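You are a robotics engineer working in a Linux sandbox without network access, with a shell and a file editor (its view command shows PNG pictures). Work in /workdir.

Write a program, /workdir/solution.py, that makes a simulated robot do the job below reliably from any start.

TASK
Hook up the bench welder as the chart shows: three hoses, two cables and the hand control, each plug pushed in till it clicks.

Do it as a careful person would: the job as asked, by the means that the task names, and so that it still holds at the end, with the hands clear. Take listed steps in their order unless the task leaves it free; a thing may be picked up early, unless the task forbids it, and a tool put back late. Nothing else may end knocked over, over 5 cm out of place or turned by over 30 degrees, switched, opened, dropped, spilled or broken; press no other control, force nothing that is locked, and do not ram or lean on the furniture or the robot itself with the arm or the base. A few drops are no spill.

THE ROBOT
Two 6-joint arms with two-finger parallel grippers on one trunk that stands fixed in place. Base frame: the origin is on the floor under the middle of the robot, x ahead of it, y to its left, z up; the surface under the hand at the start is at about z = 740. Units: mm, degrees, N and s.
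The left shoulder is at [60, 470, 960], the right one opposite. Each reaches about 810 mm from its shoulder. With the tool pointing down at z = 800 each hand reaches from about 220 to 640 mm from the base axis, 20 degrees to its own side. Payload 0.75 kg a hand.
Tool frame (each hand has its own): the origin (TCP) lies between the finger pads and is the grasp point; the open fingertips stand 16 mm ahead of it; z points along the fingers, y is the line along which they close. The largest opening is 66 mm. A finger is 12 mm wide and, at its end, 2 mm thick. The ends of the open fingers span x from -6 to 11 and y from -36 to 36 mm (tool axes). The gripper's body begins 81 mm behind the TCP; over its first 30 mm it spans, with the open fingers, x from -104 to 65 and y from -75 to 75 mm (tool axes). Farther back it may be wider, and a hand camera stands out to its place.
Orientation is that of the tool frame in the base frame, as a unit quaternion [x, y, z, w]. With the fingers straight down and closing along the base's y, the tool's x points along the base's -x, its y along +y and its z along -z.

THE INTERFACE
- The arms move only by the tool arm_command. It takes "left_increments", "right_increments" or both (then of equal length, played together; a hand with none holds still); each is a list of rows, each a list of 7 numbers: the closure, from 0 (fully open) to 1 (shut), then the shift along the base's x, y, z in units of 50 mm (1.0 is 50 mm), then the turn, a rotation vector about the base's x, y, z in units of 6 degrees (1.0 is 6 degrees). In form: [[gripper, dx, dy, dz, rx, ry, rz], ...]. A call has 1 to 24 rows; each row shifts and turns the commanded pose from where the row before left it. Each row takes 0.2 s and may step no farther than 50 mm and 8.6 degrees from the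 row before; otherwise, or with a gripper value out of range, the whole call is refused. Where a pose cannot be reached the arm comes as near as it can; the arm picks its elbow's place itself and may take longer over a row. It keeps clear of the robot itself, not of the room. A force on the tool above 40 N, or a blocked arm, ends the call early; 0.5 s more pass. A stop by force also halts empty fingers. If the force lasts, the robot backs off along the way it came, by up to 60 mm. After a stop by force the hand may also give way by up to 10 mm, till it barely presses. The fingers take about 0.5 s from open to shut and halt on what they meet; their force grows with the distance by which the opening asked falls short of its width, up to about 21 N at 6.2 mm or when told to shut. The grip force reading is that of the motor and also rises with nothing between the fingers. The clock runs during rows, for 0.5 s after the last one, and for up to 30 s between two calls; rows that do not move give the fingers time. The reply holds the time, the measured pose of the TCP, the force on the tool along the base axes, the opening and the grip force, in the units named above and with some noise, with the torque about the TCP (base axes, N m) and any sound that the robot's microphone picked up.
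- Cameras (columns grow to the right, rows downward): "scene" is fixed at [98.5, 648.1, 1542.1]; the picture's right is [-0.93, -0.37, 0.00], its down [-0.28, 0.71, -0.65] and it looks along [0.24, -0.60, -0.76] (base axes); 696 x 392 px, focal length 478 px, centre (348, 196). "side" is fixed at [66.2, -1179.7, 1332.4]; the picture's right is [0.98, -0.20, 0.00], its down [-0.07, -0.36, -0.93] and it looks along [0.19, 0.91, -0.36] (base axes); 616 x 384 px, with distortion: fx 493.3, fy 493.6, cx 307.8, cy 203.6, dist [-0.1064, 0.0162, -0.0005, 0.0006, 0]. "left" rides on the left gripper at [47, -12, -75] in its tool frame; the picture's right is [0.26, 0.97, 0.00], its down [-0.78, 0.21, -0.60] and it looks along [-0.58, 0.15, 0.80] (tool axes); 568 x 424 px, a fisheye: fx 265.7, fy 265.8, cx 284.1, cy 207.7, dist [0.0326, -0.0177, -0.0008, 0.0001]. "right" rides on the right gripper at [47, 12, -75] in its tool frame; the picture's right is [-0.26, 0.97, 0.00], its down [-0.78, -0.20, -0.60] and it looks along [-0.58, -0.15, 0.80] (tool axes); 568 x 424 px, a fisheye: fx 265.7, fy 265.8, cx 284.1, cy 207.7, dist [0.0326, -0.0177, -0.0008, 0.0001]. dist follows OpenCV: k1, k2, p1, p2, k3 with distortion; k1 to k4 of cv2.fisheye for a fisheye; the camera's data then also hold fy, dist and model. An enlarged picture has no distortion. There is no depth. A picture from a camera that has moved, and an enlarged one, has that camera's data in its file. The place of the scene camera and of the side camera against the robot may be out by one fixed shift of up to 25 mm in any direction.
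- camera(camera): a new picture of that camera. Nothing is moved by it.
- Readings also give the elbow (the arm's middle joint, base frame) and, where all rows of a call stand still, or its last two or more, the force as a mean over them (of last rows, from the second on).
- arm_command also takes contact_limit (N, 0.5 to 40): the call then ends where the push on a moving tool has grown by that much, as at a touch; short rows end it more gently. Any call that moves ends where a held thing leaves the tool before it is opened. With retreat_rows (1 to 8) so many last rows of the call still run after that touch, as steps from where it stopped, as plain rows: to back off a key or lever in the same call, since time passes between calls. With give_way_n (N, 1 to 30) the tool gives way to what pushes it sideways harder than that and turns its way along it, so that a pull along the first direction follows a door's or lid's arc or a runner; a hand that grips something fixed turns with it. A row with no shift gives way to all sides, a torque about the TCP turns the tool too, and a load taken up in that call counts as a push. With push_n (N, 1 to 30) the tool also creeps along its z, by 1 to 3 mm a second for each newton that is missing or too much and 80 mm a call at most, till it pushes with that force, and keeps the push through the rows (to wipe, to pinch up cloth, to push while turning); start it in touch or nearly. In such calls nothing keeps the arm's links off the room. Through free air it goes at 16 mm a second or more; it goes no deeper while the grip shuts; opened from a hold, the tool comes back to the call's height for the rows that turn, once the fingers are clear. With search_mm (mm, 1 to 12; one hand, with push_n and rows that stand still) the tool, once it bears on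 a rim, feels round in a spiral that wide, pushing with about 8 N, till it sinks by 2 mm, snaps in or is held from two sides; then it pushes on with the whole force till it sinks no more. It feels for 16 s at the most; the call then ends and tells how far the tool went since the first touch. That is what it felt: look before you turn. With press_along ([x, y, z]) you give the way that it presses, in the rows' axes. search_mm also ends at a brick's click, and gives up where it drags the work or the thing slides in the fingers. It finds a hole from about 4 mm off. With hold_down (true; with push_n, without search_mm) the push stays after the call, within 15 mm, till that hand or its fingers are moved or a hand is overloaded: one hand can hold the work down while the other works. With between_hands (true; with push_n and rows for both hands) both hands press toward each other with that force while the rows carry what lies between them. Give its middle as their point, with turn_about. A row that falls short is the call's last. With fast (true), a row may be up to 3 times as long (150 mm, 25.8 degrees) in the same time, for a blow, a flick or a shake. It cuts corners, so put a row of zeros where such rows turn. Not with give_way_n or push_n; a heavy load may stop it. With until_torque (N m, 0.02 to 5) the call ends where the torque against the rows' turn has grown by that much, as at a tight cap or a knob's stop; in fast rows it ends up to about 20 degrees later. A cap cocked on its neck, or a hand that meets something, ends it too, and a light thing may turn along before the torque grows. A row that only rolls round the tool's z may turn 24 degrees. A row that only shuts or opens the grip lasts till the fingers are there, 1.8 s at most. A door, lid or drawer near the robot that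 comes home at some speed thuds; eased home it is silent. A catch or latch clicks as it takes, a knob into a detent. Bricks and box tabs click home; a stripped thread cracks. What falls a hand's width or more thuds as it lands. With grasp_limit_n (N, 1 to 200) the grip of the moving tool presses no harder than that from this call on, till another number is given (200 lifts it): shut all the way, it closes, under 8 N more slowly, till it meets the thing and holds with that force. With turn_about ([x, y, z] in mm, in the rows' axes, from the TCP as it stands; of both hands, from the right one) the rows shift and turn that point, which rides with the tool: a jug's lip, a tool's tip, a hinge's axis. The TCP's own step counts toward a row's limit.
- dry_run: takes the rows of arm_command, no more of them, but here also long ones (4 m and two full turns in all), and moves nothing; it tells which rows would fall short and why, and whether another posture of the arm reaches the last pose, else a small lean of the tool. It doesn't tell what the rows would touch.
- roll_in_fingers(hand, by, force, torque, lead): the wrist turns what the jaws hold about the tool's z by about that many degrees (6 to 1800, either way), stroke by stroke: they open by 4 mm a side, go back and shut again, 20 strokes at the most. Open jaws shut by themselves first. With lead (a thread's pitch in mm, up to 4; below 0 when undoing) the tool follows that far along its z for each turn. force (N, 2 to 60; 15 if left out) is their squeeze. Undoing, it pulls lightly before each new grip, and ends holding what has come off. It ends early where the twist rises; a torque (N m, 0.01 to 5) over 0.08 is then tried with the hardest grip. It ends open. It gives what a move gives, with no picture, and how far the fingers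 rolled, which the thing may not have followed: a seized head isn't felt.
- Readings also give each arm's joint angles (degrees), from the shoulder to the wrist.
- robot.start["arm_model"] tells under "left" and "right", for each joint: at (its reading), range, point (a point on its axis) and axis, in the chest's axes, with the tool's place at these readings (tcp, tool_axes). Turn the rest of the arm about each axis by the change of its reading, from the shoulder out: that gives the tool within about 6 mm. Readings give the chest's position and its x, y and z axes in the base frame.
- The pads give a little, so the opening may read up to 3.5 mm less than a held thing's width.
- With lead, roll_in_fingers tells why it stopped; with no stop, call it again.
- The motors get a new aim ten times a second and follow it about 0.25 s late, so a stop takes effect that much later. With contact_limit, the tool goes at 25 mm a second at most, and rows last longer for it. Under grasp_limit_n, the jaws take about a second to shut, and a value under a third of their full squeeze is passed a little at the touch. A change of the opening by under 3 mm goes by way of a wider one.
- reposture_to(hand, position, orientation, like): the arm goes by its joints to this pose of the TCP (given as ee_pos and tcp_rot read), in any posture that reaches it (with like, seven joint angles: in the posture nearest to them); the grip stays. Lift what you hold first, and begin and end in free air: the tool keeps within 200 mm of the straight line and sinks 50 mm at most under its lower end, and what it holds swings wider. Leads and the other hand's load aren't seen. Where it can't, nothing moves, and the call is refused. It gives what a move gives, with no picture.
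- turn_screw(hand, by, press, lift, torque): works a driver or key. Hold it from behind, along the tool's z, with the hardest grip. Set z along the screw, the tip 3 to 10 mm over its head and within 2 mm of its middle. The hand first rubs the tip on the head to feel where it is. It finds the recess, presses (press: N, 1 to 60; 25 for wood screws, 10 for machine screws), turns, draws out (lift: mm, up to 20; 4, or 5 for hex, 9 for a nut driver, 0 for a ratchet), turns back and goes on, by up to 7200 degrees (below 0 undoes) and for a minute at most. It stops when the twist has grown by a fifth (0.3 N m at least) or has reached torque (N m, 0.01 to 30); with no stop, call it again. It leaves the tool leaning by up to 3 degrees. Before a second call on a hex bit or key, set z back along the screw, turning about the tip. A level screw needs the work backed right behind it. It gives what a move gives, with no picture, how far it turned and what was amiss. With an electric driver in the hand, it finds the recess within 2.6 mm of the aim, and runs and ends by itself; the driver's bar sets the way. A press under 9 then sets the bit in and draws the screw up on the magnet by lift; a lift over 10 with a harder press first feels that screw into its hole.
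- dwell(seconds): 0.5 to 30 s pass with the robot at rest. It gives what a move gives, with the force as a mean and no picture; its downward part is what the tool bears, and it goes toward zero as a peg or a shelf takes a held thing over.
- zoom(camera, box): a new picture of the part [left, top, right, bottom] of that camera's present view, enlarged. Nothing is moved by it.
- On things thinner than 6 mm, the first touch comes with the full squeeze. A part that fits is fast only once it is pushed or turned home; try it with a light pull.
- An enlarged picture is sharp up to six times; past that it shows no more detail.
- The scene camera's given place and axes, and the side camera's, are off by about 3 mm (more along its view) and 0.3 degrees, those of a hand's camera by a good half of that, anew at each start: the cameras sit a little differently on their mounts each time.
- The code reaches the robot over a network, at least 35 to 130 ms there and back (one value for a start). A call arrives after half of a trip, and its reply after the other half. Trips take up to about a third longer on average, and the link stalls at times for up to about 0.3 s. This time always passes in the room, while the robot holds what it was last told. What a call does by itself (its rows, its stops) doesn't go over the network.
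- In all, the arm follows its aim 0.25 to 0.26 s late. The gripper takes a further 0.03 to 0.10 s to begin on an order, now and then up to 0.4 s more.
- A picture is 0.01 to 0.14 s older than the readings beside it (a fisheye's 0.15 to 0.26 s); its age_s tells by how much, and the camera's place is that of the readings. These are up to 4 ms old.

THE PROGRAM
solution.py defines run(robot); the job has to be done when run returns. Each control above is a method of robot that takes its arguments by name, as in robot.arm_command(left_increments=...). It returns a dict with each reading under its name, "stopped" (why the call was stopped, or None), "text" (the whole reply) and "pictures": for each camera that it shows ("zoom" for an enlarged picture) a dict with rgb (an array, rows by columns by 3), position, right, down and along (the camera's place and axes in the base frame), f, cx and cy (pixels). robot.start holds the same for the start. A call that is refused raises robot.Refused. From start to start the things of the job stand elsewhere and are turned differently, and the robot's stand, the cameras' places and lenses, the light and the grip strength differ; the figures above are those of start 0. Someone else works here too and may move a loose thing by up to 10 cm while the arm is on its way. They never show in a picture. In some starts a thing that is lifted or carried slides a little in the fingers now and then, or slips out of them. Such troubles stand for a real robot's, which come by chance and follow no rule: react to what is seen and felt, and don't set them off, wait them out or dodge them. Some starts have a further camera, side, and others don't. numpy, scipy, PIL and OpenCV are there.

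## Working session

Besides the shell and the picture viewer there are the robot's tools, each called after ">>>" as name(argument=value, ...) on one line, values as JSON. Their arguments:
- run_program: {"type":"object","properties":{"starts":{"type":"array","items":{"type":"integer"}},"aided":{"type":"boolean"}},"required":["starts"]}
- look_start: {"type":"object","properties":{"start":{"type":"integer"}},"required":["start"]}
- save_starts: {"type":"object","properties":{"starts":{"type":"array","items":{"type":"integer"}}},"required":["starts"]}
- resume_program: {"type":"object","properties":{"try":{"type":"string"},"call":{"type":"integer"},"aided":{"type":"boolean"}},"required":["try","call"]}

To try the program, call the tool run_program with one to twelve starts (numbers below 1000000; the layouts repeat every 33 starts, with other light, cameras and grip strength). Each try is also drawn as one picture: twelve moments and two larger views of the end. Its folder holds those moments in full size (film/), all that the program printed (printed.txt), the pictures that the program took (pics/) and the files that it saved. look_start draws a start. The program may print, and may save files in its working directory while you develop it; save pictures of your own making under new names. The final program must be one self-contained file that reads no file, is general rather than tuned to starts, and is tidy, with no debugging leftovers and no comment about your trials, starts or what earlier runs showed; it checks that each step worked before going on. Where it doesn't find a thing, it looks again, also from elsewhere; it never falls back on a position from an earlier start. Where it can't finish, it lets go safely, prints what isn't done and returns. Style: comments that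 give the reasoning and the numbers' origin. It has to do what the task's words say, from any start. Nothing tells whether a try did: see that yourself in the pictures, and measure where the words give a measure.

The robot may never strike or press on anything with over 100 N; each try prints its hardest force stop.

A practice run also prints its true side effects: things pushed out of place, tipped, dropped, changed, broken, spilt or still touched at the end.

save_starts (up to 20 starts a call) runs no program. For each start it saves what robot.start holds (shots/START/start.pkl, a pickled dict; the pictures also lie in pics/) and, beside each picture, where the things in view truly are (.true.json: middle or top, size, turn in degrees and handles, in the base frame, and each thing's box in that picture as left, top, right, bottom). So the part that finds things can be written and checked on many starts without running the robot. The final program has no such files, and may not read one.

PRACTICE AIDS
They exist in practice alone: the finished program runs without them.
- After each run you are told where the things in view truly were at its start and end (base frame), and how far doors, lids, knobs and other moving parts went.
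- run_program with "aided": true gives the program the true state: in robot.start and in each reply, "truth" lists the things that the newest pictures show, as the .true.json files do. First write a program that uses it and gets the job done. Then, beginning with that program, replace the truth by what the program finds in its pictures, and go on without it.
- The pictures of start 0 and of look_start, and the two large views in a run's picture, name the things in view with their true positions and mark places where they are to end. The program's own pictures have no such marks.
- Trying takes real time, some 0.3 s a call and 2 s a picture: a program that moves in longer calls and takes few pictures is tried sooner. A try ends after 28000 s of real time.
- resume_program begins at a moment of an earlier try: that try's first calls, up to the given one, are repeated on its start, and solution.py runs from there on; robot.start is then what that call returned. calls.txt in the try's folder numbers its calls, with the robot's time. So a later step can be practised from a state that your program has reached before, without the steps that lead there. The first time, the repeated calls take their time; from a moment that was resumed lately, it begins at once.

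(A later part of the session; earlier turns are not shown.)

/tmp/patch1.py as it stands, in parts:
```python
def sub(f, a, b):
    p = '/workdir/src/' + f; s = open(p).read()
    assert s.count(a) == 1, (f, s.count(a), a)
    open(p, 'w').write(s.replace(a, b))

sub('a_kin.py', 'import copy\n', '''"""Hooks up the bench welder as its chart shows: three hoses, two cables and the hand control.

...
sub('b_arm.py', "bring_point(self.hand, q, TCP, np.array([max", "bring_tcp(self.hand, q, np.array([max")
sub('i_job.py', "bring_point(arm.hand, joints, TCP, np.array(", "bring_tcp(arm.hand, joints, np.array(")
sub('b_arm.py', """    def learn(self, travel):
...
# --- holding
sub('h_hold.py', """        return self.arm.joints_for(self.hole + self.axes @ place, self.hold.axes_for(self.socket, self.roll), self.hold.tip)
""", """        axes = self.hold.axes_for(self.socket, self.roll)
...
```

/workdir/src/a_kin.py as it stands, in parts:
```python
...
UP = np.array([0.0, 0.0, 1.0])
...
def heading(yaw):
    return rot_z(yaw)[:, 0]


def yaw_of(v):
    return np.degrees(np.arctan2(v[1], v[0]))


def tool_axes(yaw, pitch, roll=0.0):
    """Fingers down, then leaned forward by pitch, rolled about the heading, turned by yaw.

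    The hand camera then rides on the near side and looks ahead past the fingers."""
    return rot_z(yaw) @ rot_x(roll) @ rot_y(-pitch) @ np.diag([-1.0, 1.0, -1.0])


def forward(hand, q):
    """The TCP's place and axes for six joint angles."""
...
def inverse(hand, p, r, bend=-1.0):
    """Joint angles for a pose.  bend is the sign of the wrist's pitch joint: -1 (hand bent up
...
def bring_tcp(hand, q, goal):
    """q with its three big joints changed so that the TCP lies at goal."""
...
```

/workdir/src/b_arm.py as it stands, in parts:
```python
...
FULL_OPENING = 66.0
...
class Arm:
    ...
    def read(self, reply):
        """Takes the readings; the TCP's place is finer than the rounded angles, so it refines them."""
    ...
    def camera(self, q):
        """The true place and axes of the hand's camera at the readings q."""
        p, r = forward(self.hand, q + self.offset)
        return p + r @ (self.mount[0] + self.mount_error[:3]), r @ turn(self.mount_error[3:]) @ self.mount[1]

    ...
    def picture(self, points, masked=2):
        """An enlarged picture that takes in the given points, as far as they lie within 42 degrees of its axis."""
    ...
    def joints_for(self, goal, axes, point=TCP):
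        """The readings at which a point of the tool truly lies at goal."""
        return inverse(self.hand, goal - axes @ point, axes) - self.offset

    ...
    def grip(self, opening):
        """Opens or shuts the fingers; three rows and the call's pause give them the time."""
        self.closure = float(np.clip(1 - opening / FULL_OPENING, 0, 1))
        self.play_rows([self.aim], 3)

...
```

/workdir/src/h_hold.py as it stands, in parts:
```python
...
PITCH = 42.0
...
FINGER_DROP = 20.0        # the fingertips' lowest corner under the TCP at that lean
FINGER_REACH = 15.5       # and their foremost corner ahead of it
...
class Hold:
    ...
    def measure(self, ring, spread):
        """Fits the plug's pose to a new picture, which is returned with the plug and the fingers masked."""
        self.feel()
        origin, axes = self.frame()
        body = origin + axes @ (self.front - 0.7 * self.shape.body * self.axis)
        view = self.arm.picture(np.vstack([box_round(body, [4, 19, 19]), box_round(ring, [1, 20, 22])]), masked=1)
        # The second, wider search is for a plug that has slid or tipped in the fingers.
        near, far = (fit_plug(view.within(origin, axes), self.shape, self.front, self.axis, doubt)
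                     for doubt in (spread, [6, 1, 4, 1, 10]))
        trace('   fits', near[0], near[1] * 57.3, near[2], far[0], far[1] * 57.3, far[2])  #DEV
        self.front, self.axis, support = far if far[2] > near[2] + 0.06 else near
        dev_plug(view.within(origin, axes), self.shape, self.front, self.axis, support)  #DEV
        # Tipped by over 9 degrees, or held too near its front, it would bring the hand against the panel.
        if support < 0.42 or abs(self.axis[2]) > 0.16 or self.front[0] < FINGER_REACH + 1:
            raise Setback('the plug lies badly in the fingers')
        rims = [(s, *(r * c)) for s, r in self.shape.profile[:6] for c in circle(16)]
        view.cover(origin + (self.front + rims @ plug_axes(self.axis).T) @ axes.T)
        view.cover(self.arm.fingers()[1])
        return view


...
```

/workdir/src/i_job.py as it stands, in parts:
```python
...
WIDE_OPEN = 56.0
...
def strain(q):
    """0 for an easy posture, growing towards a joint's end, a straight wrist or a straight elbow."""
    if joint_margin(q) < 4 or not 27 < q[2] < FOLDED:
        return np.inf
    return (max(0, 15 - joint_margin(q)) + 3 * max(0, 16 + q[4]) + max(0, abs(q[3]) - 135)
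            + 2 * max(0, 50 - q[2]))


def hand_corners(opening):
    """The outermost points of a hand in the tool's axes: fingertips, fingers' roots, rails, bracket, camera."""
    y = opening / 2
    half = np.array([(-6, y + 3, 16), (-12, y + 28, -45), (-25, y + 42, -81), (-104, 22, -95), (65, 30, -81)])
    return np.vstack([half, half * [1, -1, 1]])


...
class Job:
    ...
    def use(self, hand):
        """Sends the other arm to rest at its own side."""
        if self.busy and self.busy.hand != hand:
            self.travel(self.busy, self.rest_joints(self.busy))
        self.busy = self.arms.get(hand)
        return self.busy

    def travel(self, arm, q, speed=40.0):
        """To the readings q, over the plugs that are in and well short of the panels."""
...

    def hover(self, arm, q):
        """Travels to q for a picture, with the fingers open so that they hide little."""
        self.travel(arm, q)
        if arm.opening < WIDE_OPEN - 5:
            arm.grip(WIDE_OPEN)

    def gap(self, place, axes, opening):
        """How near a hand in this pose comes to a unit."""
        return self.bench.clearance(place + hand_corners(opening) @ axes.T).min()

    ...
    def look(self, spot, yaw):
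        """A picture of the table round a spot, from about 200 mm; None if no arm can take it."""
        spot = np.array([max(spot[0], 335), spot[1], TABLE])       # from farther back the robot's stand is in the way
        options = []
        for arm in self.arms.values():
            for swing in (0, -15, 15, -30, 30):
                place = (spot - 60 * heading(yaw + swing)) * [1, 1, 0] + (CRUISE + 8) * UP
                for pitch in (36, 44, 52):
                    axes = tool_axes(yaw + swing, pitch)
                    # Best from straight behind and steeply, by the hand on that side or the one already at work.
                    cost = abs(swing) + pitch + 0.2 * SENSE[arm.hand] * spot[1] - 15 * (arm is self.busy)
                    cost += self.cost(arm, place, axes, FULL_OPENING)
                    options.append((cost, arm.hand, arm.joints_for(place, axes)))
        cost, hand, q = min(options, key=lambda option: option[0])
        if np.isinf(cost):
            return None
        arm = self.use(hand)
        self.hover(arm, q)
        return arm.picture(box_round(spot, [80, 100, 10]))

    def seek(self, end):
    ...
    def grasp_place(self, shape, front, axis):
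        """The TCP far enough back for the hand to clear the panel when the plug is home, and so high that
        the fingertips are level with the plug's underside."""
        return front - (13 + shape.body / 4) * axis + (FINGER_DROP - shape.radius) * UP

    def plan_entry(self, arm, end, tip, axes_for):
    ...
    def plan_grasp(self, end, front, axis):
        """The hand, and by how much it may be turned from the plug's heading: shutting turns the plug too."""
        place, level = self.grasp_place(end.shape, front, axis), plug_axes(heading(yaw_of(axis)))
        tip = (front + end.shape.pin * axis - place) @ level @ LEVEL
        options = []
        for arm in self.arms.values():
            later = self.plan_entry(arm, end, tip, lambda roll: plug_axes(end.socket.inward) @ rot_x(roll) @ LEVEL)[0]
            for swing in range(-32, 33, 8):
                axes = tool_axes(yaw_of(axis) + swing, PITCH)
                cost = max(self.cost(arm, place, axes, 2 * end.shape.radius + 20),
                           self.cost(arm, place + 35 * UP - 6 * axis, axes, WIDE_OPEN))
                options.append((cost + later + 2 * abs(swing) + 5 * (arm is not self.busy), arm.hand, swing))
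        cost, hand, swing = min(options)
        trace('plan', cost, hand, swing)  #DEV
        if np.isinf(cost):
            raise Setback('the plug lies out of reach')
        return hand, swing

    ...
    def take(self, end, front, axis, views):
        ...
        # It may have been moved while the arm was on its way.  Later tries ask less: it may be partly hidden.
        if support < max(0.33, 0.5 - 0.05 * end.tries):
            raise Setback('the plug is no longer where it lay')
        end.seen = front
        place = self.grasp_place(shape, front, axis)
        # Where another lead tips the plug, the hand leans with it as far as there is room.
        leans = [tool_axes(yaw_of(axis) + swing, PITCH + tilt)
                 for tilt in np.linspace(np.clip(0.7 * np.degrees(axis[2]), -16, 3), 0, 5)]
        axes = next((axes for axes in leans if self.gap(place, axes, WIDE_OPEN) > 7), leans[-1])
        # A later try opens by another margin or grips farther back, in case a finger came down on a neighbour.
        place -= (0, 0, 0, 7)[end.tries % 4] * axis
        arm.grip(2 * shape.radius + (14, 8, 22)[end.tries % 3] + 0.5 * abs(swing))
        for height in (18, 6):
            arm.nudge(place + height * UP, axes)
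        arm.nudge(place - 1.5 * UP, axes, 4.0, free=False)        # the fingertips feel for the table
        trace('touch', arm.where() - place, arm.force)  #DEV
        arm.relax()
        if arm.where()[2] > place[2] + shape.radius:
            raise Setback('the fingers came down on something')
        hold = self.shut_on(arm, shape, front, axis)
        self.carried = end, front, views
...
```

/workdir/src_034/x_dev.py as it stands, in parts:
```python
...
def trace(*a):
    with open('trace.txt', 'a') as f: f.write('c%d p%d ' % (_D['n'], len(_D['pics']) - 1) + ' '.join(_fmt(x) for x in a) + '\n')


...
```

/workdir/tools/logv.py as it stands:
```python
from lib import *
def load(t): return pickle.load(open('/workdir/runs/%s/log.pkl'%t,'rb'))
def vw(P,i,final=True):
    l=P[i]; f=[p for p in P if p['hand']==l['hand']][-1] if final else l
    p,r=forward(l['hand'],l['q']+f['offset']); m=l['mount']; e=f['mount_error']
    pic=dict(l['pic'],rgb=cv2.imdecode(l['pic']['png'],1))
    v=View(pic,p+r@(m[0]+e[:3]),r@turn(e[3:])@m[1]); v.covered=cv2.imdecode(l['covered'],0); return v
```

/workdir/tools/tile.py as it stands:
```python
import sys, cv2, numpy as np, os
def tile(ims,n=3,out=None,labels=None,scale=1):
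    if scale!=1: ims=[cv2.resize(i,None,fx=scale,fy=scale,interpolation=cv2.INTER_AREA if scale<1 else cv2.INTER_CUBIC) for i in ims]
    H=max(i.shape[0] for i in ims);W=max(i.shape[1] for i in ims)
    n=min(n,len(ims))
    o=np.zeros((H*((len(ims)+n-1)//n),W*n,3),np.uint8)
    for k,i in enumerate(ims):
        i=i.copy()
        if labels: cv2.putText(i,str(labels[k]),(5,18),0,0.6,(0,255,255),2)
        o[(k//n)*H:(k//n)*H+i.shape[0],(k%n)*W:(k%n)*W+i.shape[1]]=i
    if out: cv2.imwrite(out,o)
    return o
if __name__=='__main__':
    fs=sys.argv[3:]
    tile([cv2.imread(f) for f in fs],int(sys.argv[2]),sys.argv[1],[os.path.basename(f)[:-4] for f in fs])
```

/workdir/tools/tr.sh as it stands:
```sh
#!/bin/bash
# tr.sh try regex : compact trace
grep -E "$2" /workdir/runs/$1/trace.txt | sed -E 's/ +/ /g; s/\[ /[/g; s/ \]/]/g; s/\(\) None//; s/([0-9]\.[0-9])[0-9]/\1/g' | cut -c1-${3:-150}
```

View /workdir/v/a.png

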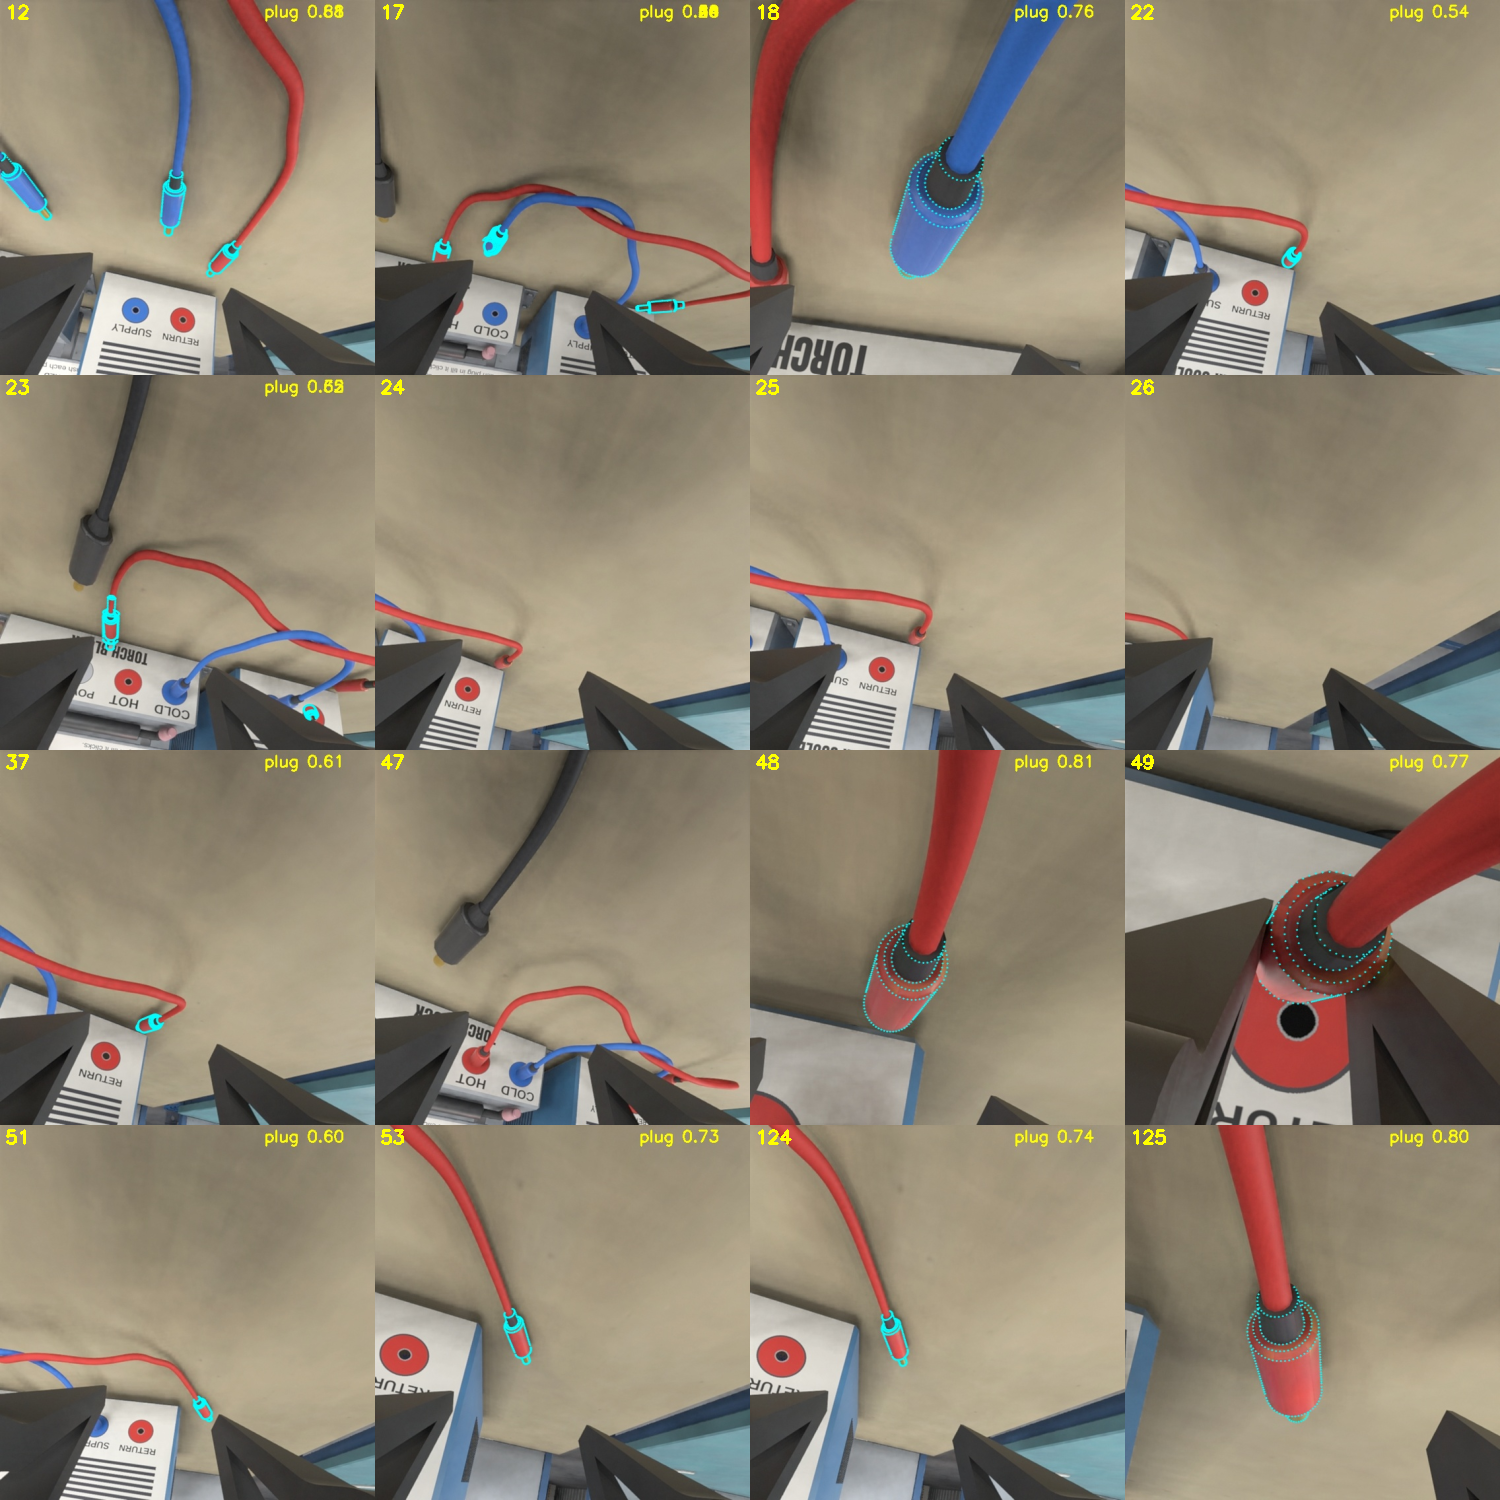

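```bash
cd /workdir; for f in runs/0[23]*_start*/trace.txt; do grep -B1 'lies badly' $f | grep fits | sed -E "s/ +/ /g; s/\[ /[/g; s/([0-9]\.[0-9])[0-9]/\1/g; s#^#${f:5:12} #"; done; echo; for s in 111 113 102 105 112 115 118 119 123 125 117; do echo == $s; tools/tr.sh 035_start$s 'SETBACK|OVER|EVENT.*(pop|thud|stopped)' 130; done; tools/tr.sh 035_start105 '=====|SETBACK|OVER|close|plan|lay down|enter|push|fits|ring' 130 | head -90
```

```text
027_start1/t c269 p55 fits [22.3 0.7 -9.5] [56.9 -2.7 5.2] 0.3 [13.1 0.7 -7.5] [57.2 -1.7 -0.2] 0.6
028_start24/ c361 p78 fits [24.8 2.1 -22.4] [55.2 2.3 -15.1] 0.4 [23.8 1.2 -25.2] [54.0 1.0 -19.0] 0.4
028_start24/ c594 p128 fits [31.1 2.6 -6.1] [57.1 -0.9 -4.5] 0.4 [29.5 2.5 -10.9] [56.1 -0.8 -11.6] 0.5
029_start24/ c338 p68 fits [22.5 -0.2 -3.8] [56.5 0.4 9.2] 0.7 [22.6 -0.2 -3.8] [56.5 0.4 9.3] 0.7
031_start12/ c169 p44 fits [21.6 1.1 -16.0] [55.7 0.1 -13.2 ] 0.7 [21.6 1.2 -16.0] [55.7 0.2 -13.1] 0.7
031_start47/ c241 p50 fits [18.9 0.6 -7.0] [55.6 -0.6 13.6] 0.7 [18.9 0.6 -7.0] [55.6 -0.6 13.7] 0.7
033_start18/ c237 p54 fits [20.6 0.3 -17.2] [54.7 -1.1 -16.9 ] 0.6 [21.7 1.8 -18.3] [54.0 -0.4 -19.0] 0.5
034_start30/ c250 p63 fits [15.1 1.0 -17.0] [54.0 -1.3 -19.0] 0.5 [21.7 -0.4 -20.2 ] [53.5 -1.2 -20.3] 0.6
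034_start32/ c350 p66 fits [20.9 0.2 -10.9] [56.4 -1.5 -9.5] 0.2 [19.3 0.6 -8.6] [50.9 0.7 26.2] 0.6
035_start105 c224 p56 fits [16.4 -0.1 -11.2] [57.3 -0.5 -0.1] 0.7 [20.3 0.5 -12.2 ] [57.2 -0.3 2.9] 0.4
035_start105 c278 p65 fits [20.8 0.8 -12.9] [57.3 -0.1 0.2] 0.5 [15.9 0.0 -11.6] [57.2 0.7 -0.9 ] 0.7
035_start105 c313 p75 fits [15.5 -0.0 -11.3] [57.3 -0. -0.4] 0.7 [15.2 -0.0 -11.3] [57.3 -0.0 -0.5] 0.7
035_start121 c175 p49 fits [19.9 0.9 -16.9] [55.8 0.2 -12.8] 0.7 [19.7 -0.1 -17.4] [55.0 0.9 -15.9] 0.5

== 111
c279 p56 SETBACK the arm was stopped
== 113
== 102
c40 p16 SETBACK the plug was not found
== 105
c101 p33 SETBACK the fingers do not hold the plug
c176 p47 SETBACK the fingers came down on something
c224 p56 SETBACK the plug lies badly in the fingers
c278 p65 SETBACK the plug lies badly in the fingers
c313 p75 SETBACK the plug lies badly in the fingers
== 112
c149 p33 OVER black POWER [452.2 80.8 748.6] 127.3 1.0
== 115
== 118
c34 p13 OVER red HOT [484.9 149.2 745.7] 68.6 -1.0
== 119
== 123
c149 p34 OVER black POWER [415.4 82.6 747.2] 139.0 1.0
c198 p42 OVER black MINUS [374.8 -102.5 748.3] -84.4 -1.0
== 125
== 117
c34 p13 OVER red HOT [487.2 235.9 745.7] 247.1 -1.0
c55 p23 ===== blue SUPPLY try 0 [588.3 378.3 795.]
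c60 p25 plan 14.4 left 0
c62 p26 close blue [343.6 382.7 747.5] 17.7 -0.0 support 0.7
c71 p27 fits [21.5 0.2 -10.6] [57.3 0.4 -0.0] 0.7 [21.6 0.2 -10.6] [57.3 0.4 0.] 0.7
c71 p27 ring [-0.1 -0.2 0.8] 0.4 tip [-20.9 -8.7 -11.6]
c74 p28 fits [21.6 0.1 -10.5] [57.3 0.3 0.2] 0.7 [21.6 0.1 -10.5] [57.3 0.3 0.2] 0.7
c74 p28 ring [-0.2 -0.2 0.8] 0.2 tip [-10.2 -0.5 0.5]
c77 p28 enter 0 0 [-3.5 0.0 -0.4] [4.8 0.7 0.0] [-8.0 3.2 3.2]
c78 p28 push 4 [0. 0.] [-7.8 0.8 0.0] [-10.5 4. 3.4]
c79 p28 push 9 [-0.1 0.] [-4.8 1.0 0.1] [-14.4 3.5 4.6]
c80 p28 push 14 [-0.7 0.] [-1.5 0.6 0.2] [-19.0 4.0 2.5]
c81 p28 push 18 [-0.7 0.] [0.6 1.0 0.1] [-20.2 3.6 1.8]
c87 p29 ===== blue COLD try 0 [513.7 267.3 795.]
c93 p32 plan 70.6 left 32
c95 p33 close blue [500.8 170.5 748.4] -44.2 -0.5 support 0.6
c101 p33 SETBACK the fingers do not hold the plug
c104 p33 ===== blue COLD try 1 [513.7 267.3 795.]
c109 p35 plan 64.0 left 32
c111 p36 close blue [501.4 165.8 748.2] -46.1 -0.4 support 0.6
c120 p37 fits [16.5 -0.3 -12.5] [57.2 -1.3 -0.2] 0.7 [16.4 -0.3 -12.4] [57.2 -1.2 -0.2] 0.7
c120 p37 ring [-0.5 0.1 0.7] 0.2 tip [-19.9 -9.1 -8.7]
c123 p38 fits [16.5 -0.4 -12.7] [57.2 -1.7 0.1] 0.7 [16.6 -0.4 -12.7] [57.2 -1.7 0.1] 0.7
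c123 p38 ring [-0.5 0.0 0.5] 0.2 tip [-11.7 -1.3 -0.6]
c126 p38 enter 0 0 [-4.2 -1.3 -0.1] [4.4 0.0 -0.0] [-7.8 3.2 1.9]
c127 p38 push 4 [0. 0.] [-8.9 -0.0 0.0] [-11.5 4.5 3.9]
c128 p38 push 9 [0. 0.] [-4.8 0.2 0.0] [-12.7 3.5 2.7]
c129 p38 push 14 [0. 0.] [-0.5 0.1 0.2] [-17.6 3.3 3.1]
c130 p38 push 18 [0. 0.] [1.3 0.2 0.2] [-19.7 2.8 0.9]
c136 p39 ===== red RETURN try 0 [566.5 436.4 795.]
c140 p41 plan 0.0 left 0
c142 p42 close red [390.4 464.8 747.8] 5.8 -0.3 support 0.7
c151 p43 fits [20.6 0.1 -10.8] [57.3 -0.1 0.3] 0.7 [20.7 0.1 -10.9] [57.3 -0.0 0.1] 0.7
c151 p43 ring [-0.1 -0.0 0.8] 0.3 tip [-20.5 -10.3 -11.9]
c154 p44 fits [20.7 0.0 -10.7] [57.3 -0.2 0.3] 0.7 [20.8 0.0 -10.7] [57.3 -0.3 0.2] 0.7
c154 p44 ring [-0.2 -0.1 1.2] 0.2 tip [-11. 0.3 -0.0]
c157 p44 enter 0 0 [-3.6 -1.0 0.3] [4.6 0.6 0.] [-8.3 3.7 1.7]
c158 p44 push 4 [0. 0.] [-8.1 0.4 -0.0] [-10.4 4.3 2.7]
c159 p44 push 9 [0. 0.] [-4.8 0.6 -0.0] [-14.1 3.6 2.4]
c160 p44 push 14 [0. 0.] [-1.6 0.9 0.0] [-18.2 3.3 2.3]
c161 p44 push 18 [-0.2 0.] [0.9 0.8 -0.2] [-21.6 4.7 1.8]
c167 p45 ===== red HOT try 0 [514.2 207.3 795.]
c169 p46 plan 0.0 left 0
c171 p47 close red [415.1 190.7 747.4] -3.2 -0.4 support 0.6
c176 p47 SETBACK the fingers came down on something
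c179 p47 ===== red HOT try 1 [514.2 207.3 795.]
c184 p49 plan 0.0 left 0
c186 p50 close red [418.4 189.7 745.8] -5.7 0.7 support 0.6
c195 p51 fits [17.5 -0.2 -11.] [57.2 -1.2 -0.6] 0.7 [17.4 -0.2 -11.] [57.2 -1.2 -0.6] 0.7
c195 p51 ring [-0.2 0.1 0.5] 0.3 tip [-22.5 -8.7 -9.5]
c198 p52 fits [17.4 -0.2 -10.9] [57.2 -1.1 -0.6] 0.7 [17.3 -0.2 -10.9] [57.2 -1.1 -0.6] 0.7
c198 p52 ring [-0.2 0.1 0.6] 0.2 tip [-11.4 -0.2 1.4]
c201 p52 enter 0 0 [-2.8 -0.7 0.5] [4.4 -0.0 -0.3] [-8.0 4.8 2.1]
c202 p52 push 4 [0. 0.] [-8.7 0.2 -0.2] [-10.1 5.6 3.2]
c203 p52 push 9 [0. 0.] [-5.4 0.3 -0.1] [-13.4 4.9 2.1]
c204 p52 push 14 [0. 0.] [-3.1 0.5 -0.1] [-20.1 5.5 4.1]
c205 p52 push 18 [0. 0.] [0.4 0.5 -0.0] [-22.6 5.4 2.3]
c211 p53 ===== green GAS try 0 [515.2 87.3 795.]
c213 p54 plan 0.0 left 0
c215 p55 close green [437.3 103.1 745.3] -16.1 0.4 support 0.7
c224 p56 fits [16.4 -0.1 -11.2] [57.3 -0.5 -0.1] 0.7 [20.3 0.5 -12.2] [57.2 -0.3 2.9] 0.4
c224 p56 SETBACK the plug lies badly in the fingers
c226 p56 lay down [437.3 103.1 745.3] [437.5 83.1 747.3] [24.0 27.0 29.1]
c231 p56 ===== green GAS try 0 [520.6 -29.2 795.]
c234 p57 plan 5.0 right 0
c237 p58 close green [444.0 -33.1 746.2] -0.4 0.0 support 0.7
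c246 p59 fits [18.5 0.2 -10.4] [57.3 0.3 -0.0] 0.7 [18.6 0.2 -10.5] [57.3 0.3 -0.4] 0.7
c246 p59 ring [-0.1 -0.4 -0.5] 0.3 tip [-21.4 6.4 -12.5]
c249 p60 fits [18.4 0.2 -10.2] [57.3 0.4 0.1] 0.7 [18.4 0.3 -10.0] [57.2 0.7 0.7] 0.6
c249 p60 ring [-0.0 -0.3 -0.4] 0.2 tip [-11.4 3.1 3.]
c252 p60 enter 0 0 [-3.4 -0.7 -0.9] [4.1 -0.7 -0.0] [-8.7 -8.6 2.4]
c253 p60 enter 0 3 [-3.4 -0.7 -0.9] [6.1 -0.5 -0.1] [-1.9 4.6 -2.2]
c254 p60 push 4 [0. 0.] [-7.0 -0.5 -0.3] [-10.7 -12.3 2.6]
c255 p60 push 9 [0. 0.] [-4.0 -0.5 -0.2] [-16.6 -12.5 4.5]
c256 p60 push 14 [0. 0.] [0.8 -0.5 -0.4] [-17.4 -8.1 1.1]
c262 p61 ===== green GAS try 1 [515.2 87.3 795.]
c267 p63 plan 0.0 left 0
c269 p64 close green [488.4 118.7 744.7] 20.9 1.7 support 0.6
c278 p65 fits [20.8 0.8 -12.9] [57.3 -0.1 0.2] 0.5 [15.9 0.0 -11.6] [57.2 0.7 -0.9] 0.7
c278 p65 SETBACK the plug lies badly in the fingers
c280 p65 lay down [488.4 118.7 744.7] [458.5 98.4 747.3] [41.6 49.7 50.5]
c285 p65 ===== green GAS try 2 [515.2 87.3 795.]
c302 p73 plan 0.0 left 0
c304 p74 close green [481.9 119.2 744.8] 23.4 1.5 support 0.6
c313 p75 fits [15.5 -0.0 -11.3] [57.3 -0. -0.4] 0.7 [15.2 -0.0 -11.3] [57.3 -0.0 -0.5] 0.7
c313 p75 SETBACK the plug lies badly in the fingers
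c315 p75 lay down [481.9 119.2 744.8] [452.1 99.0 747.3] [49.4 50.0 50.8]
c320 p75 ===== green GAS try 3 [515.2 87.3 795.]
c333 p81 plan 0.0 left 0
c335 p82 close green [483.5 122.7 745.3] 24.2 1.0 support 0.6
c344 p83 fits [23.2 0.0 -11.9] [57.3 0.0 -0.4] 0.7 [23.0 0.0 -11.8] [57.3 0.0 -0.4] 0.7
```

```bash
cd /workdir; cat tools/lib.py | head -40; cat tools/calls.py; tools/tr.sh 035_start121 'bench' 400; tools/tr.sh 035_start111 '^c2(7[0-9]|8[0-9]) ' 200;  tools/tr.sh 035_start102 '^c(2[0-9]|3[0-9]|4[0-9]|5[0-9]) ' 150
```

```text
import sys,glob,pickle,re
_src=''.join(open(f).read() for f in sorted(glob.glob('/workdir/src/[a-w]_*.py')))
exec(compile(_src,'/tmp/_all.py','exec')); open('/tmp/_all.py','w').write(_src)
np.set_printoptions(precision=2,suppress=True,linewidth=220)
from tile import tile
def u8(v): return np.ascontiguousarray(v.rgb[...,::-1].clip(0,255).astype(np.uint8))
def dots(im,px,col=(0,255,255),r=1):
    for p in px.reshape(-1,2):
        if np.abs(p).max()<5000: cv2.circle(im,(int(p[0]*8),int(p[1]*8)),int(8*r),col,-1,cv2.LINE_AA,3)
    return im
def scat(x,y,label='',size=300):
    im=np.full((size,size,3),255,np.uint8); lo=np.array([min(x.min(),0),min(y.min(),0)]); hi=np.array([max(x.max(),0),max(y.max(),0)])
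    f=lambda a,b:(int(10+(a-lo[0])/(hi[0]-lo[0])*(size-20)),int(size-10-(b-lo[1])/(hi[1]-lo[1])*(size-20)))
    cv2.line(im,f(0,lo[1]),f(0,hi[1]),(200,200,200)); cv2.line(im,f(lo[0],0),f(hi[0],0),(200,200,200))
    for a,b in zip(x,y): cv2.circle(im,f(a,b),1,(200,0,0),-1)
    cv2.putText(im,f'{label} x {lo[0]:.1f}..{hi[0]:.1f} y {lo[1]:.1f}..{hi[1]:.1f}',(3,12),0,.42,(0,0,0)); return im
from logv import *
P,C=load(sys.argv[1]); a,b=map(int,sys.argv[2].split('-'))
for n in range(a,b+1):
    name,k,r=C[n-1]
    if name!='arm_command': print(n,name); continue
    h='left' if 'left_increments' in k else 'right'; rows=np.array(k[h+'_increments'])
    print(n,h[0],len(rows),'cl %.2f'%rows[-1,0],'move',(rows[:,1:4].sum(0)*50).round(),'at',np.round(r[h+'_ee_pos']),'F',np.round(r[h+'_contact_force']),'op',r[h+'_opening'],'ff',r[h+'_finger_force'],r.get('heard') or '',(r['stopped'] or '')[:50])
c29 p11 bench ([489.5 419.2 0.7] [514.7 176.3 0.3] [522.2 -107.9 -2.2] [516.6 -337.5 0.2]) (([-1. -0.4 -0.1 2.8 2.1 0.8] [0.8 -0.4 2.1 -0.2 -0.0 0.]) ([0.6 0.1 -0.4 -0.6 0.3 -0.9] [1.5 -0.8 -0.6 -0.0 -0.0 0.0]))
c270 p55 plug yellow 0 [359.2 -306.1 749.6] 24.8 1.0 score 1.3 support 0.7 merit 0.3 aslant
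c270 p55 plug yellow 0 [304.3 -179.8 750.5] 21.9 0.2 score 1.1 support 0.6 merit 0.2 aslant
c270 p55 plug grey 0 [384.2 -76.5 747.4] 3.8 1.5 score 1.4 support 0.5 merit 0.1 lead aslant
c270 p55 neighbour [384.2 -76.5 747.4] on top False covered False shadow False
c270 p55 plan 0.0 right 0
c272 p56 close yellow [304.5 -180.0 749.9] 22.0 0.1 support 0.7
c276 p56 touch [-0.4 1.5 -0.3] [-7.6 -9.8 15.4]
c278 p56 shut [-0.2 2.3 0.3] [0.9 1.6 -0.6] 20.9 [22.7 -0. -9.7]
c279 p56 SETBACK the arm was stopped
c281 p56 lay down [304.5 -180.0 749.9] [349.3 -159.6 750.8] [72.7 74.4 79.5]
c286 p56 ===== yellow WORK try 0 [463.2 -289.1 795.]
c289 p57 plug yellow 0 [346.9 -286.7 749.1] 9.2 0.7 score 1.4 support 0.6 merit 0.2 lead aslant
c29 p11 bench ([556.7 416.6 15.1] [517.0 173.7 -0.0] [498.5 -121.5 -7.0] [516.0 -340.5 -0.3]) (([-0.6 -0.1 0.4 1.9 -0.5 1.6] [-0.9 1.1 0.4 -0. 0.0 -0.
c29 p11 ===== blue SUPPLY try 0 [564.8 386.7 795.]
c32 p12 plug blue 0 [468.6 270.4 746.5] 7.1 0.4 score 1.4 support 0.7 merit 0.3 lead aslant
c34 p13 plug blue 0 [469.0 271.1 746.8] 6.4 0.7 score 1.3 support 0.7 merit 0.3 lead aslant
c36 p14 plug blue 0 [468.8 270.2 747.0] 6.4 0.8 score 0.8 support 0.6 merit -0.0 aslant
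c36 p14 plug blue 13 [465.3 268.4 741.8] 4.1 -8.7 score 0.9 support 0.5 merit -0.0 lead aslant
c36 p14 plug blue 26 [449.0 266.0 741.7] -6.0 -28.2 score 0.8 support 0.5 merit -0.2 
c38 p15 plug blue 0 [468.6 270.1 746.2] 6.9 0.6 score 1.4 support 0.7 merit 0.3 lead aslant
c40 p16 SETBACK the plug was not found
c40 p16 ===== blue COLD try 0 [517.1 263.7 795.]
c42 p17 plug blue 0 [484.5 140.3 745.9] 7.3 1.3 score 1.5 support 0.7 merit 0.3 aslant
c42 p17 plug blue 0 [468.1 271.4 746.7] 6.8 0.7 score 1.3 support 0.6 merit 0.2 lead aslant
c42 p17 plan 0.0 left 0
c44 p18 close blue [481.1 141.1 748.3] 6.6 0.3 support 0.8
c48 p18 touch [-1.2 -0.3 -2.8] [-4.4 6.1 6.5]
c50 p18 shut [-0.8 -0.0 -2.7] [0.6 -0.2 0.6] 14.6 [21.7 -0. -9.5]
c53 p19 fits [21.7 0.5 -9.4] [57.3 0.1 -0.4] 0.7 [21.6 0.5 -9.3] [57.3 0.0 -0.2] 0.7
c53 p19 ring [-0.9 -0.4 0.0] 0.3 tip [-16.7 -7.4 -12.3]
c56 p20 fits [21.8 0.5 -9.4] [57.3 0.0 -0.4] 0.7 [22. 0.5 -9.5] [57.3 0.1 -0.5] 0.7
c56 p20 ring [-0.9 -0.0 0.1] 0.2 tip [-12.1 -1.4 0.1]
c59 p20 enter 0 0 [-4.2 0.1 0.5] [2.8 0.5 -0.] [-8.3 2.6 3.4]
```

```bash
cd /workdir/tools; cat logv.py; python3 calls.py 035_start111 276-281; python3 calls.py 035_start121 488-498; python3 - <<'E'
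from logv import *
P,C=load('035_start111'); print({k:v for k,v in C[278][2].items() if 'reach' in k})
P,C=load('035_start121')
off=P[-1]['offset'] if P[-1]['hand']=='left' else [p for p in P if p['hand']=='left'][-1]['offset']
corner=np.array([489.5,419.2,0])+78*heading(90.7)
for n in (188,196,438,446,482,490,491,492,493,495,497):
    name,k,r=C[n-1]
    if name!='arm_command': continue
    q=bring_tcp('left',np.delete(np.array(r['left_joint angles'],float),2),np.array(r['left_ee_pos']))
    p,R=forward('left',q+off)
    print(n,p.round(),'yaw %.0f'%yaw_of(R[:,2]),'F',r['left_contact_force'],'M',r['left_moment'],[((corner+z*UP-p)@R).round() for z in (850,890,930)])
E
```

```text
from lib import *
def load(t): return pickle.load(open('/workdir/runs/%s/log.pkl'%t,'rb'))
def vw(P,i,final=True):
    l=P[i]; f=[p for p in P if p['hand']==l['hand']][-1] if final else l
    p,r=forward(l['hand'],l['q']+f['offset']); m=l['mount']; e=f['mount_error']
    pic=dict(l['pic'],rgb=cv2.imdecode(l['pic']['png'],1))
    v=View(pic,p+r@(m[0]+e[:3]),r@turn(e[3:])@m[1]); v.covered=cv2.imdecode(l['covered'],0); return v
276 r 3 cl 0.46 move [ 1. -1. -7.] at [ 284. -182.  761.] F [ -8. -10.  15.] op 36.0 ff 1.3  
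277 r 2 cl 0.46 move [-2. -0.  5.] at [ 284. -181.  761.] F [ 2.  3. -4.] op 35.6 ff 0.2  
278 r 4 cl 1.00 move [0. 0. 0.] at [ 285. -182.  761.] F [ 0.  1. -0.] op 20.9 ff 29.3  
279 r 5 cl 1.00 move [-3. -9. 28.] at [ 283. -183.  763.] F [  2.   5. -11.] op 20.9 ff 28.7  
280 r 2 cl 1.00 move [0. 3. 8.] at [ 283. -180.  772.] F [ 3.  4. -8.] op 20.9 ff 29.0  
281 r 7 cl 1.00 move [ -1. -11.  11.] at [ 283. -190.  782.] F [  3.   5. -10.] op 20.9 ff 29.0  
488 l 10 cl 0.00 move [-7. 79. 11.] at [429. 520. 857.] F [-6. -3.  2.] op 65.6 ff 0.0  
489 zoom
490 l 13 cl 0.00 move [ 65.  -8. -62.] at [478. 513. 784.] F [-26.  -0.   6.] op 65.3 ff 0.0  
491 zoom
492 l 4 cl 0.43 move [0. 0. 0.] at [485. 514. 788.] F [-14.  -2.   1.] op 38.0 ff 0.0  
493 l 3 cl 0.43 move [19.  2. -2.] at [486. 514. 787.] F [-2.  0.  2.] op 38.0 ff 0.1  stopped in row 3 (left hand): the force on the too
494 l 2 cl 0.43 move [17. -4.  9.] at [487. 514. 787.] F [-29.   0.  14.] op 37.5 ff 0.0  
495 l 4 cl 0.23 move [0. 0. 0.] at [485. 521. 787.] F [-4. -0.  4.] op 50.1 ff 0.0  stopped in row 1 (left hand): the force on the too
496 l 2 cl 0.23 move [17. -4.  9.] at [486. 520. 787.] F [-31.   1.  12.] op 49.3 ff 0.0  
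497 l 4 cl 0.06 move [0. 0. 0.] at [485. 527. 787.] F [-0. -1.  2.] op 62.2 ff 0.1  stopped in row 1 (left hand): the force on the too
498 l 2 cl 0.06 move [17. -4.  9.] at [488. 528. 788.] F [-26.  -0.   9.] op 61.2 ff 0.1  
{'right hand out of reach, approached as far as the arm can': "row 1 (row 1: the arm would meet the robot's body; short by 3.0 mm and 0.0 degrees)"}
188 [475. 528. 799.] yaw 13 F [6.0, 0.0, -7.3] M [-0.12, 0.15, 0.04] [array([-39., -33., -33.]), array([-65., -33., -63.]), array([-92., -33., -93.])]
196 [472. 521. 788.] yaw 11 F [6.4, 0.4, -5.9] M [-0.06, 0.2, 0.07] [array([-49., -25., -40.]), array([-75., -25., -71.]), array([-101.,  -25., -101.])]
438 [472. 522. 795.] yaw 13 F [6.3, 1.2, -6.7] M [-0.02, 0.24, -0.07] [array([-44., -27., -35.]), array([-71., -26., -65.]), array([-97., -25., -95.])]
446 [471. 522. 795.] yaw 12 F [7.1, -0.2, -5.5] M [-0.09, 0.2, 0.02] [array([-45., -28., -34.]), array([-72., -28., -64.]), array([-98., -27., -94.])]
482 [470. 521. 804.] yaw 13 F [6.1, 1.3, -5.8] M [-0.04, 0.27, -0.1] [array([-40., -27., -26.]), array([-67., -26., -56.]), array([-93., -26., -85.])]
490 [473. 522. 783.] yaw 11 F [-26.3, -0.2, 6.2] M [0.01, -0.03, -0.5] [array([-51., -26., -45.]), array([-77., -25., -76.]), array([-102.,  -24., -107.])]
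492 [480. 522. 787.] yaw 11 F [-14.4, -1.7, 0.6] M [0.13, -0.27, -0.17] [array([-44., -26., -46.]), array([-70., -25., -76.]), array([ -96.,  -25., -107.])]
493 [481. 523. 785.] yaw 10 F [-2.3, 0.3, 2.2] M [-0.13, -0.02, -0.13] [array([-45., -26., -47.]), array([-71., -26., -78.]), array([ -97.,  -25., -108.])]
495 [481. 530. 786.] yaw 11 F [-4.0, -0.3, 4.3] M [-0.2, 0.04, -0.12] [array([-45., -32., -48.]), array([-71., -30., -78.]), array([ -97.,  -29., -108.])]
497 [480. 537. 786.] yaw 11 F [-0.4, -0.8, 1.8] M [-0.1, 0.18, -0.09] [array([-45., -37., -48.]), array([-71., -35., -79.]), array([ -97.,  -33., -109.])]
```

View /workdir/runs/035_start121/film/06_322s.png

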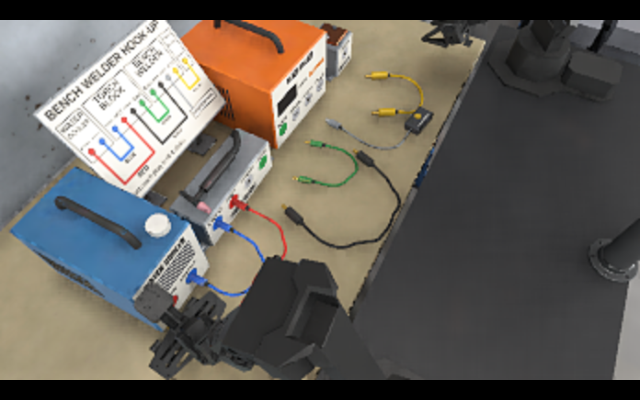

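```bash
cd /workdir/tools; python3 - <<'E'
from logv import *
import collections
d=collections.defaultdict(list)
for f in sorted(glob.glob('/workdir/runs/03[1-5]_start*/trace.txt')):
    col=None; exp=None
    for l in open(f):
        m=re.search(r'===== (\w+)',l)
        if m: col=m[1]
        if ' shut ' in l: exp=float(re.findall(r'\[([^\]]*)\]',l)[-1].split()[0])
        if ' fits ' in l and exp is not None:
            b=re.findall(r'\[([^\]]*)\]',l); fr=[float(x) for x in b[0].split()]
            d[col].append((fr[0],fr[0]-exp,fr[2])); exp=None
for k,v in d.items():
    v=np.array(v); print(k,len(v),'front',np.percentile(v[:,0],[0,5,50,95,100]),'vs expected',np.percentile(v[:,1],[0,5,50,95,100]),'z',np.percentile(v[:,2],[0,5,50,95,100]))
for hand,y in (('left',550),('left',450),('left',300),('left',100),('right',100),('right',-100),('right',-340),('right',-440)):
    for x in (440,490,560):
        print(hand,x,y,[ '%.0f/%.0f'%(strain(q),q[4]) for p in (42,52,58,64) for q in [inverse(hand,np.array([x-10,y,805.]),tool_axes(0,p))]])
E
```

```text
blue 72 front [16.57 19.33 21.03 23.25 25.38] vs expected [-2.72 -0.64  0.22  1.31  2.04] z [-12.68 -12.4  -10.84  -9.72  -9.45]
red 72 front [17.11 17.51 20.38 22.45 29.44] vs expected [-3.19 -2.37  0.    0.91  1.68] z [-16.94 -13.06 -10.85  -9.43  -9.01]
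green 78 front [15.13 17.66 20.42 23.26 26.75] vs expected [-5.86 -2.51 -0.09  2.    3.22] z [-17.95 -15.19 -11.46  -9.9   -7.04]
black 73 front [19.35 20.61 23.15 24.57 33.4 ] vs expected [-4.93 -1.82 -0.09  0.84  1.07] z [-13.08  -9.97  -8.22  -6.68  -5.59]
yellow 72 front [20.86 21.44 23.48 25.22 25.69] vs expected [-0.94 -0.31  0.44  1.16  1.52] z [-10.56 -10.22  -8.54  -7.27  -6.49]
grey 37 front [18.29 18.94 20.67 22.49 22.81] vs expected [-1.98 -0.35  0.3   1.81  1.98] z [-15.03 -13.28 -10.74  -9.14  -8.43]
left 440 550 ['0/-22', '0/-40', '0/-51', '0/-63']
left 490 550 ['0/-17', '0/-34', '0/-44', '0/-55']
left 560 550 ['17/-10', '0/-25', '0/-35', '0/-45']
left 440 450 ['0/-22', '0/-41', '0/-53', '0/-65']
left 490 450 ['0/-16', '0/-34', '0/-45', '0/-56']
left 560 450 ['24/-8', '0/-25', '0/-35', '0/-45']
left 440 300 ['0/-25', '0/-38', '0/-48', '0/-57']
left 490 300 ['0/-21', '0/-33', '0/-42', '0/-51']
left 560 300 ['0/-17', '0/-26', '0/-34', '0/-43']
left 440 100 ['0/-39', '0/-44', '0/-48', '0/-54']
left 490 100 ['0/-37', '0/-41', '0/-45', '0/-50']
left 560 100 ['0/-37', '0/-37', '0/-40', '0/-44']
right 440 100 ['inf/nan', 'inf/nan', 'inf/nan', 'inf/-69']
right 490 100 ['inf/nan', 'inf/nan', 'inf/nan', 'inf/nan']
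right 560 100 ['inf/nan', 'inf/nan', 'inf/nan', 'inf/nan']
right 440 -100 ['0/-39', '0/-44', '0/-48', '0/-54']
right 490 -100 ['0/-37', '0/-41', '0/-45', '0/-50']
right 560 -100 ['0/-37', '0/-37', '0/-40', '0/-44']
right 440 -340 ['0/-23', '0/-39', '0/-49', '0/-59']
right 490 -340 ['0/-19', '0/-33', '0/-43', '0/-53']
right 560 -340 ['7/-14', '0/-26', '0/-35', '0/-44']
right 440 -440 ['0/-22', '0/-41', '0/-53', '0/-65']
right 490 -440 ['0/-16', '0/-34', '0/-45', '0/-56']
right 560 -440 ['23/-8', '0/-25', '0/-35', '0/-45']
```

```bash
cd /workdir; cat > /tmp/patch3.py <<'E'
exec(open('/tmp/patch1.py').read().split("sub('a_kin.py', 'import copy")[0])
sub('h_hold.py', """        # Tipped by over 9 degrees, or held too near its front, it would bring the hand against the panel.
        if support < 0.42 or abs(self.axis[2]) > 0.16 or self.front[0] < FINGER_REACH + 1:
""", """        # Tipped up by over 9 degrees, or held too near its front, it would bring the hand against the panel.
        # Tipped down by over 22, it would bring the camera level with its lead.
        if support < 0.42 or not -0.38 < self.axis[2] < 0.16 or self.front[0] < FINGER_REACH + 1:
""")
sub('i_job.py', '''def hand_corners(opening):
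    """The outermost points of a hand in the tool's axes: fingertips, fingers' roots, rails, bracket, camera."""
    y = opening / 2
    half = np.array([(-6, y + 3, 16), (-12, y + 28, -45), (-25, y + 42, -81), (-104, 22, -95), (65, 30, -81)])
    return np.vstack([half, half * [1, -1, 1]])
''', '''def hand_outline(opening):
    """The outermost points of a hand in the tool's axes: along the fingers' flanks, then rails, bracket, camera."""
    y = opening / 2
    half = np.vstack([np.linspace((-6, y + 3, 16), (-12, y + 26, -45), 9), (-18, y + 34, -63), (-25, y + 42, -81),
                      (-104, 22, -95), (-104, 7, -95), (65, 30, -81)])
    return np.vstack([half, half * [1, -1, 1]])
''')
sub('i_job.py', "hand_corners(opening) @", "hand_outline(opening) @")
sub('i_job.py', '''    def hover(self, arm, q):
        """Travels to q for a picture, with the fingers open so that they hide little."""
        self.travel(arm, q)
        if arm.opening < WIDE_OPEN - 5:
            arm.grip(WIDE_OPEN)
''', '''    def hover(self, arm, q, opening=WIDE_OPEN):
        """Travels to q for a picture.  Open fingers hide little; on the way they are no wider than there."""
        if arm.opening > opening + 1.5:
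            arm.grip(opening)
        self.travel(arm, q)
        if arm.opening < opening - 1.5:
            arm.grip(opening)
''')
sub('i_job.py', "cost += self.cost(arm, place, axes, FULL_OPENING)", "cost += self.cost(arm, place, axes, WIDE_OPEN + 10)")
sub('i_job.py', "        return front - (13 + shape.body / 4) * axis + (FINGER_DROP - shape.radius) * UP\n",
'''        return front - (14 + shape.body / 4) * axis + (FINGER_DROP - shape.radius) * UP

    def grasp_opening(self, end, swing):
        """Wider for a hand that comes askew.  Later tries vary it, in case a finger came down on a neighbour."""
        return 2 * end.shape.radius + (14, 8, 22)[end.tries % 3] + 0.5 * abs(swing)
''')
sub('i_job.py', """                axes = tool_axes(yaw_of(axis) + swing, PITCH)
                cost = max(self.cost(arm, place, axes, 2 * end.shape.radius + 20),
                           self.cost(arm, place + 35 * UP - 6 * axis, axes, WIDE_OPEN))
""", """                axes, opening = tool_axes(yaw_of(axis) + swing, PITCH), self.grasp_opening(end, swing)
                cost = max(self.cost(arm, stop, axes, opening) for stop in (place, place + 35 * UP - 6 * axis))
""")
sub('i_job.py', """        arm = self.use(hand)
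        self.hover(arm, arm.joints_for(self.grasp_place(shape, front, axis) + 35 * UP - 6 * axis,
                                       tool_axes(yaw_of(axis) + swing, PITCH)))
""", """        arm, opening = self.use(hand), self.grasp_opening(end, swing)
        self.hover(arm, arm.joints_for(self.grasp_place(shape, front, axis) + 35 * UP - 6 * axis,
                                       tool_axes(yaw_of(axis) + swing, PITCH)), opening)
""")
sub('i_job.py', """self.gap(place, axes, WIDE_OPEN) > 7), leans[-1])
        # A later try opens by another margin or grips farther back, in case a finger came down on a neighbour.
        place -= (0, 0, 0, 7)[end.tries % 4] * axis
        arm.grip(2 * shape.radius + (14, 8, 22)[end.tries % 3] + 0.5 * abs(swing))
""", """self.gap(place, axes, opening) > 7), leans[-1])
        # Every other try grips farther back, in case the fingers came too near the plug's front.
        place -= (0, 3, 0, 6)[end.tries % 4] * axis
""")
E
python3 /tmp/patch3.py && ./build.sh
```

```text
1617 solution.py
```

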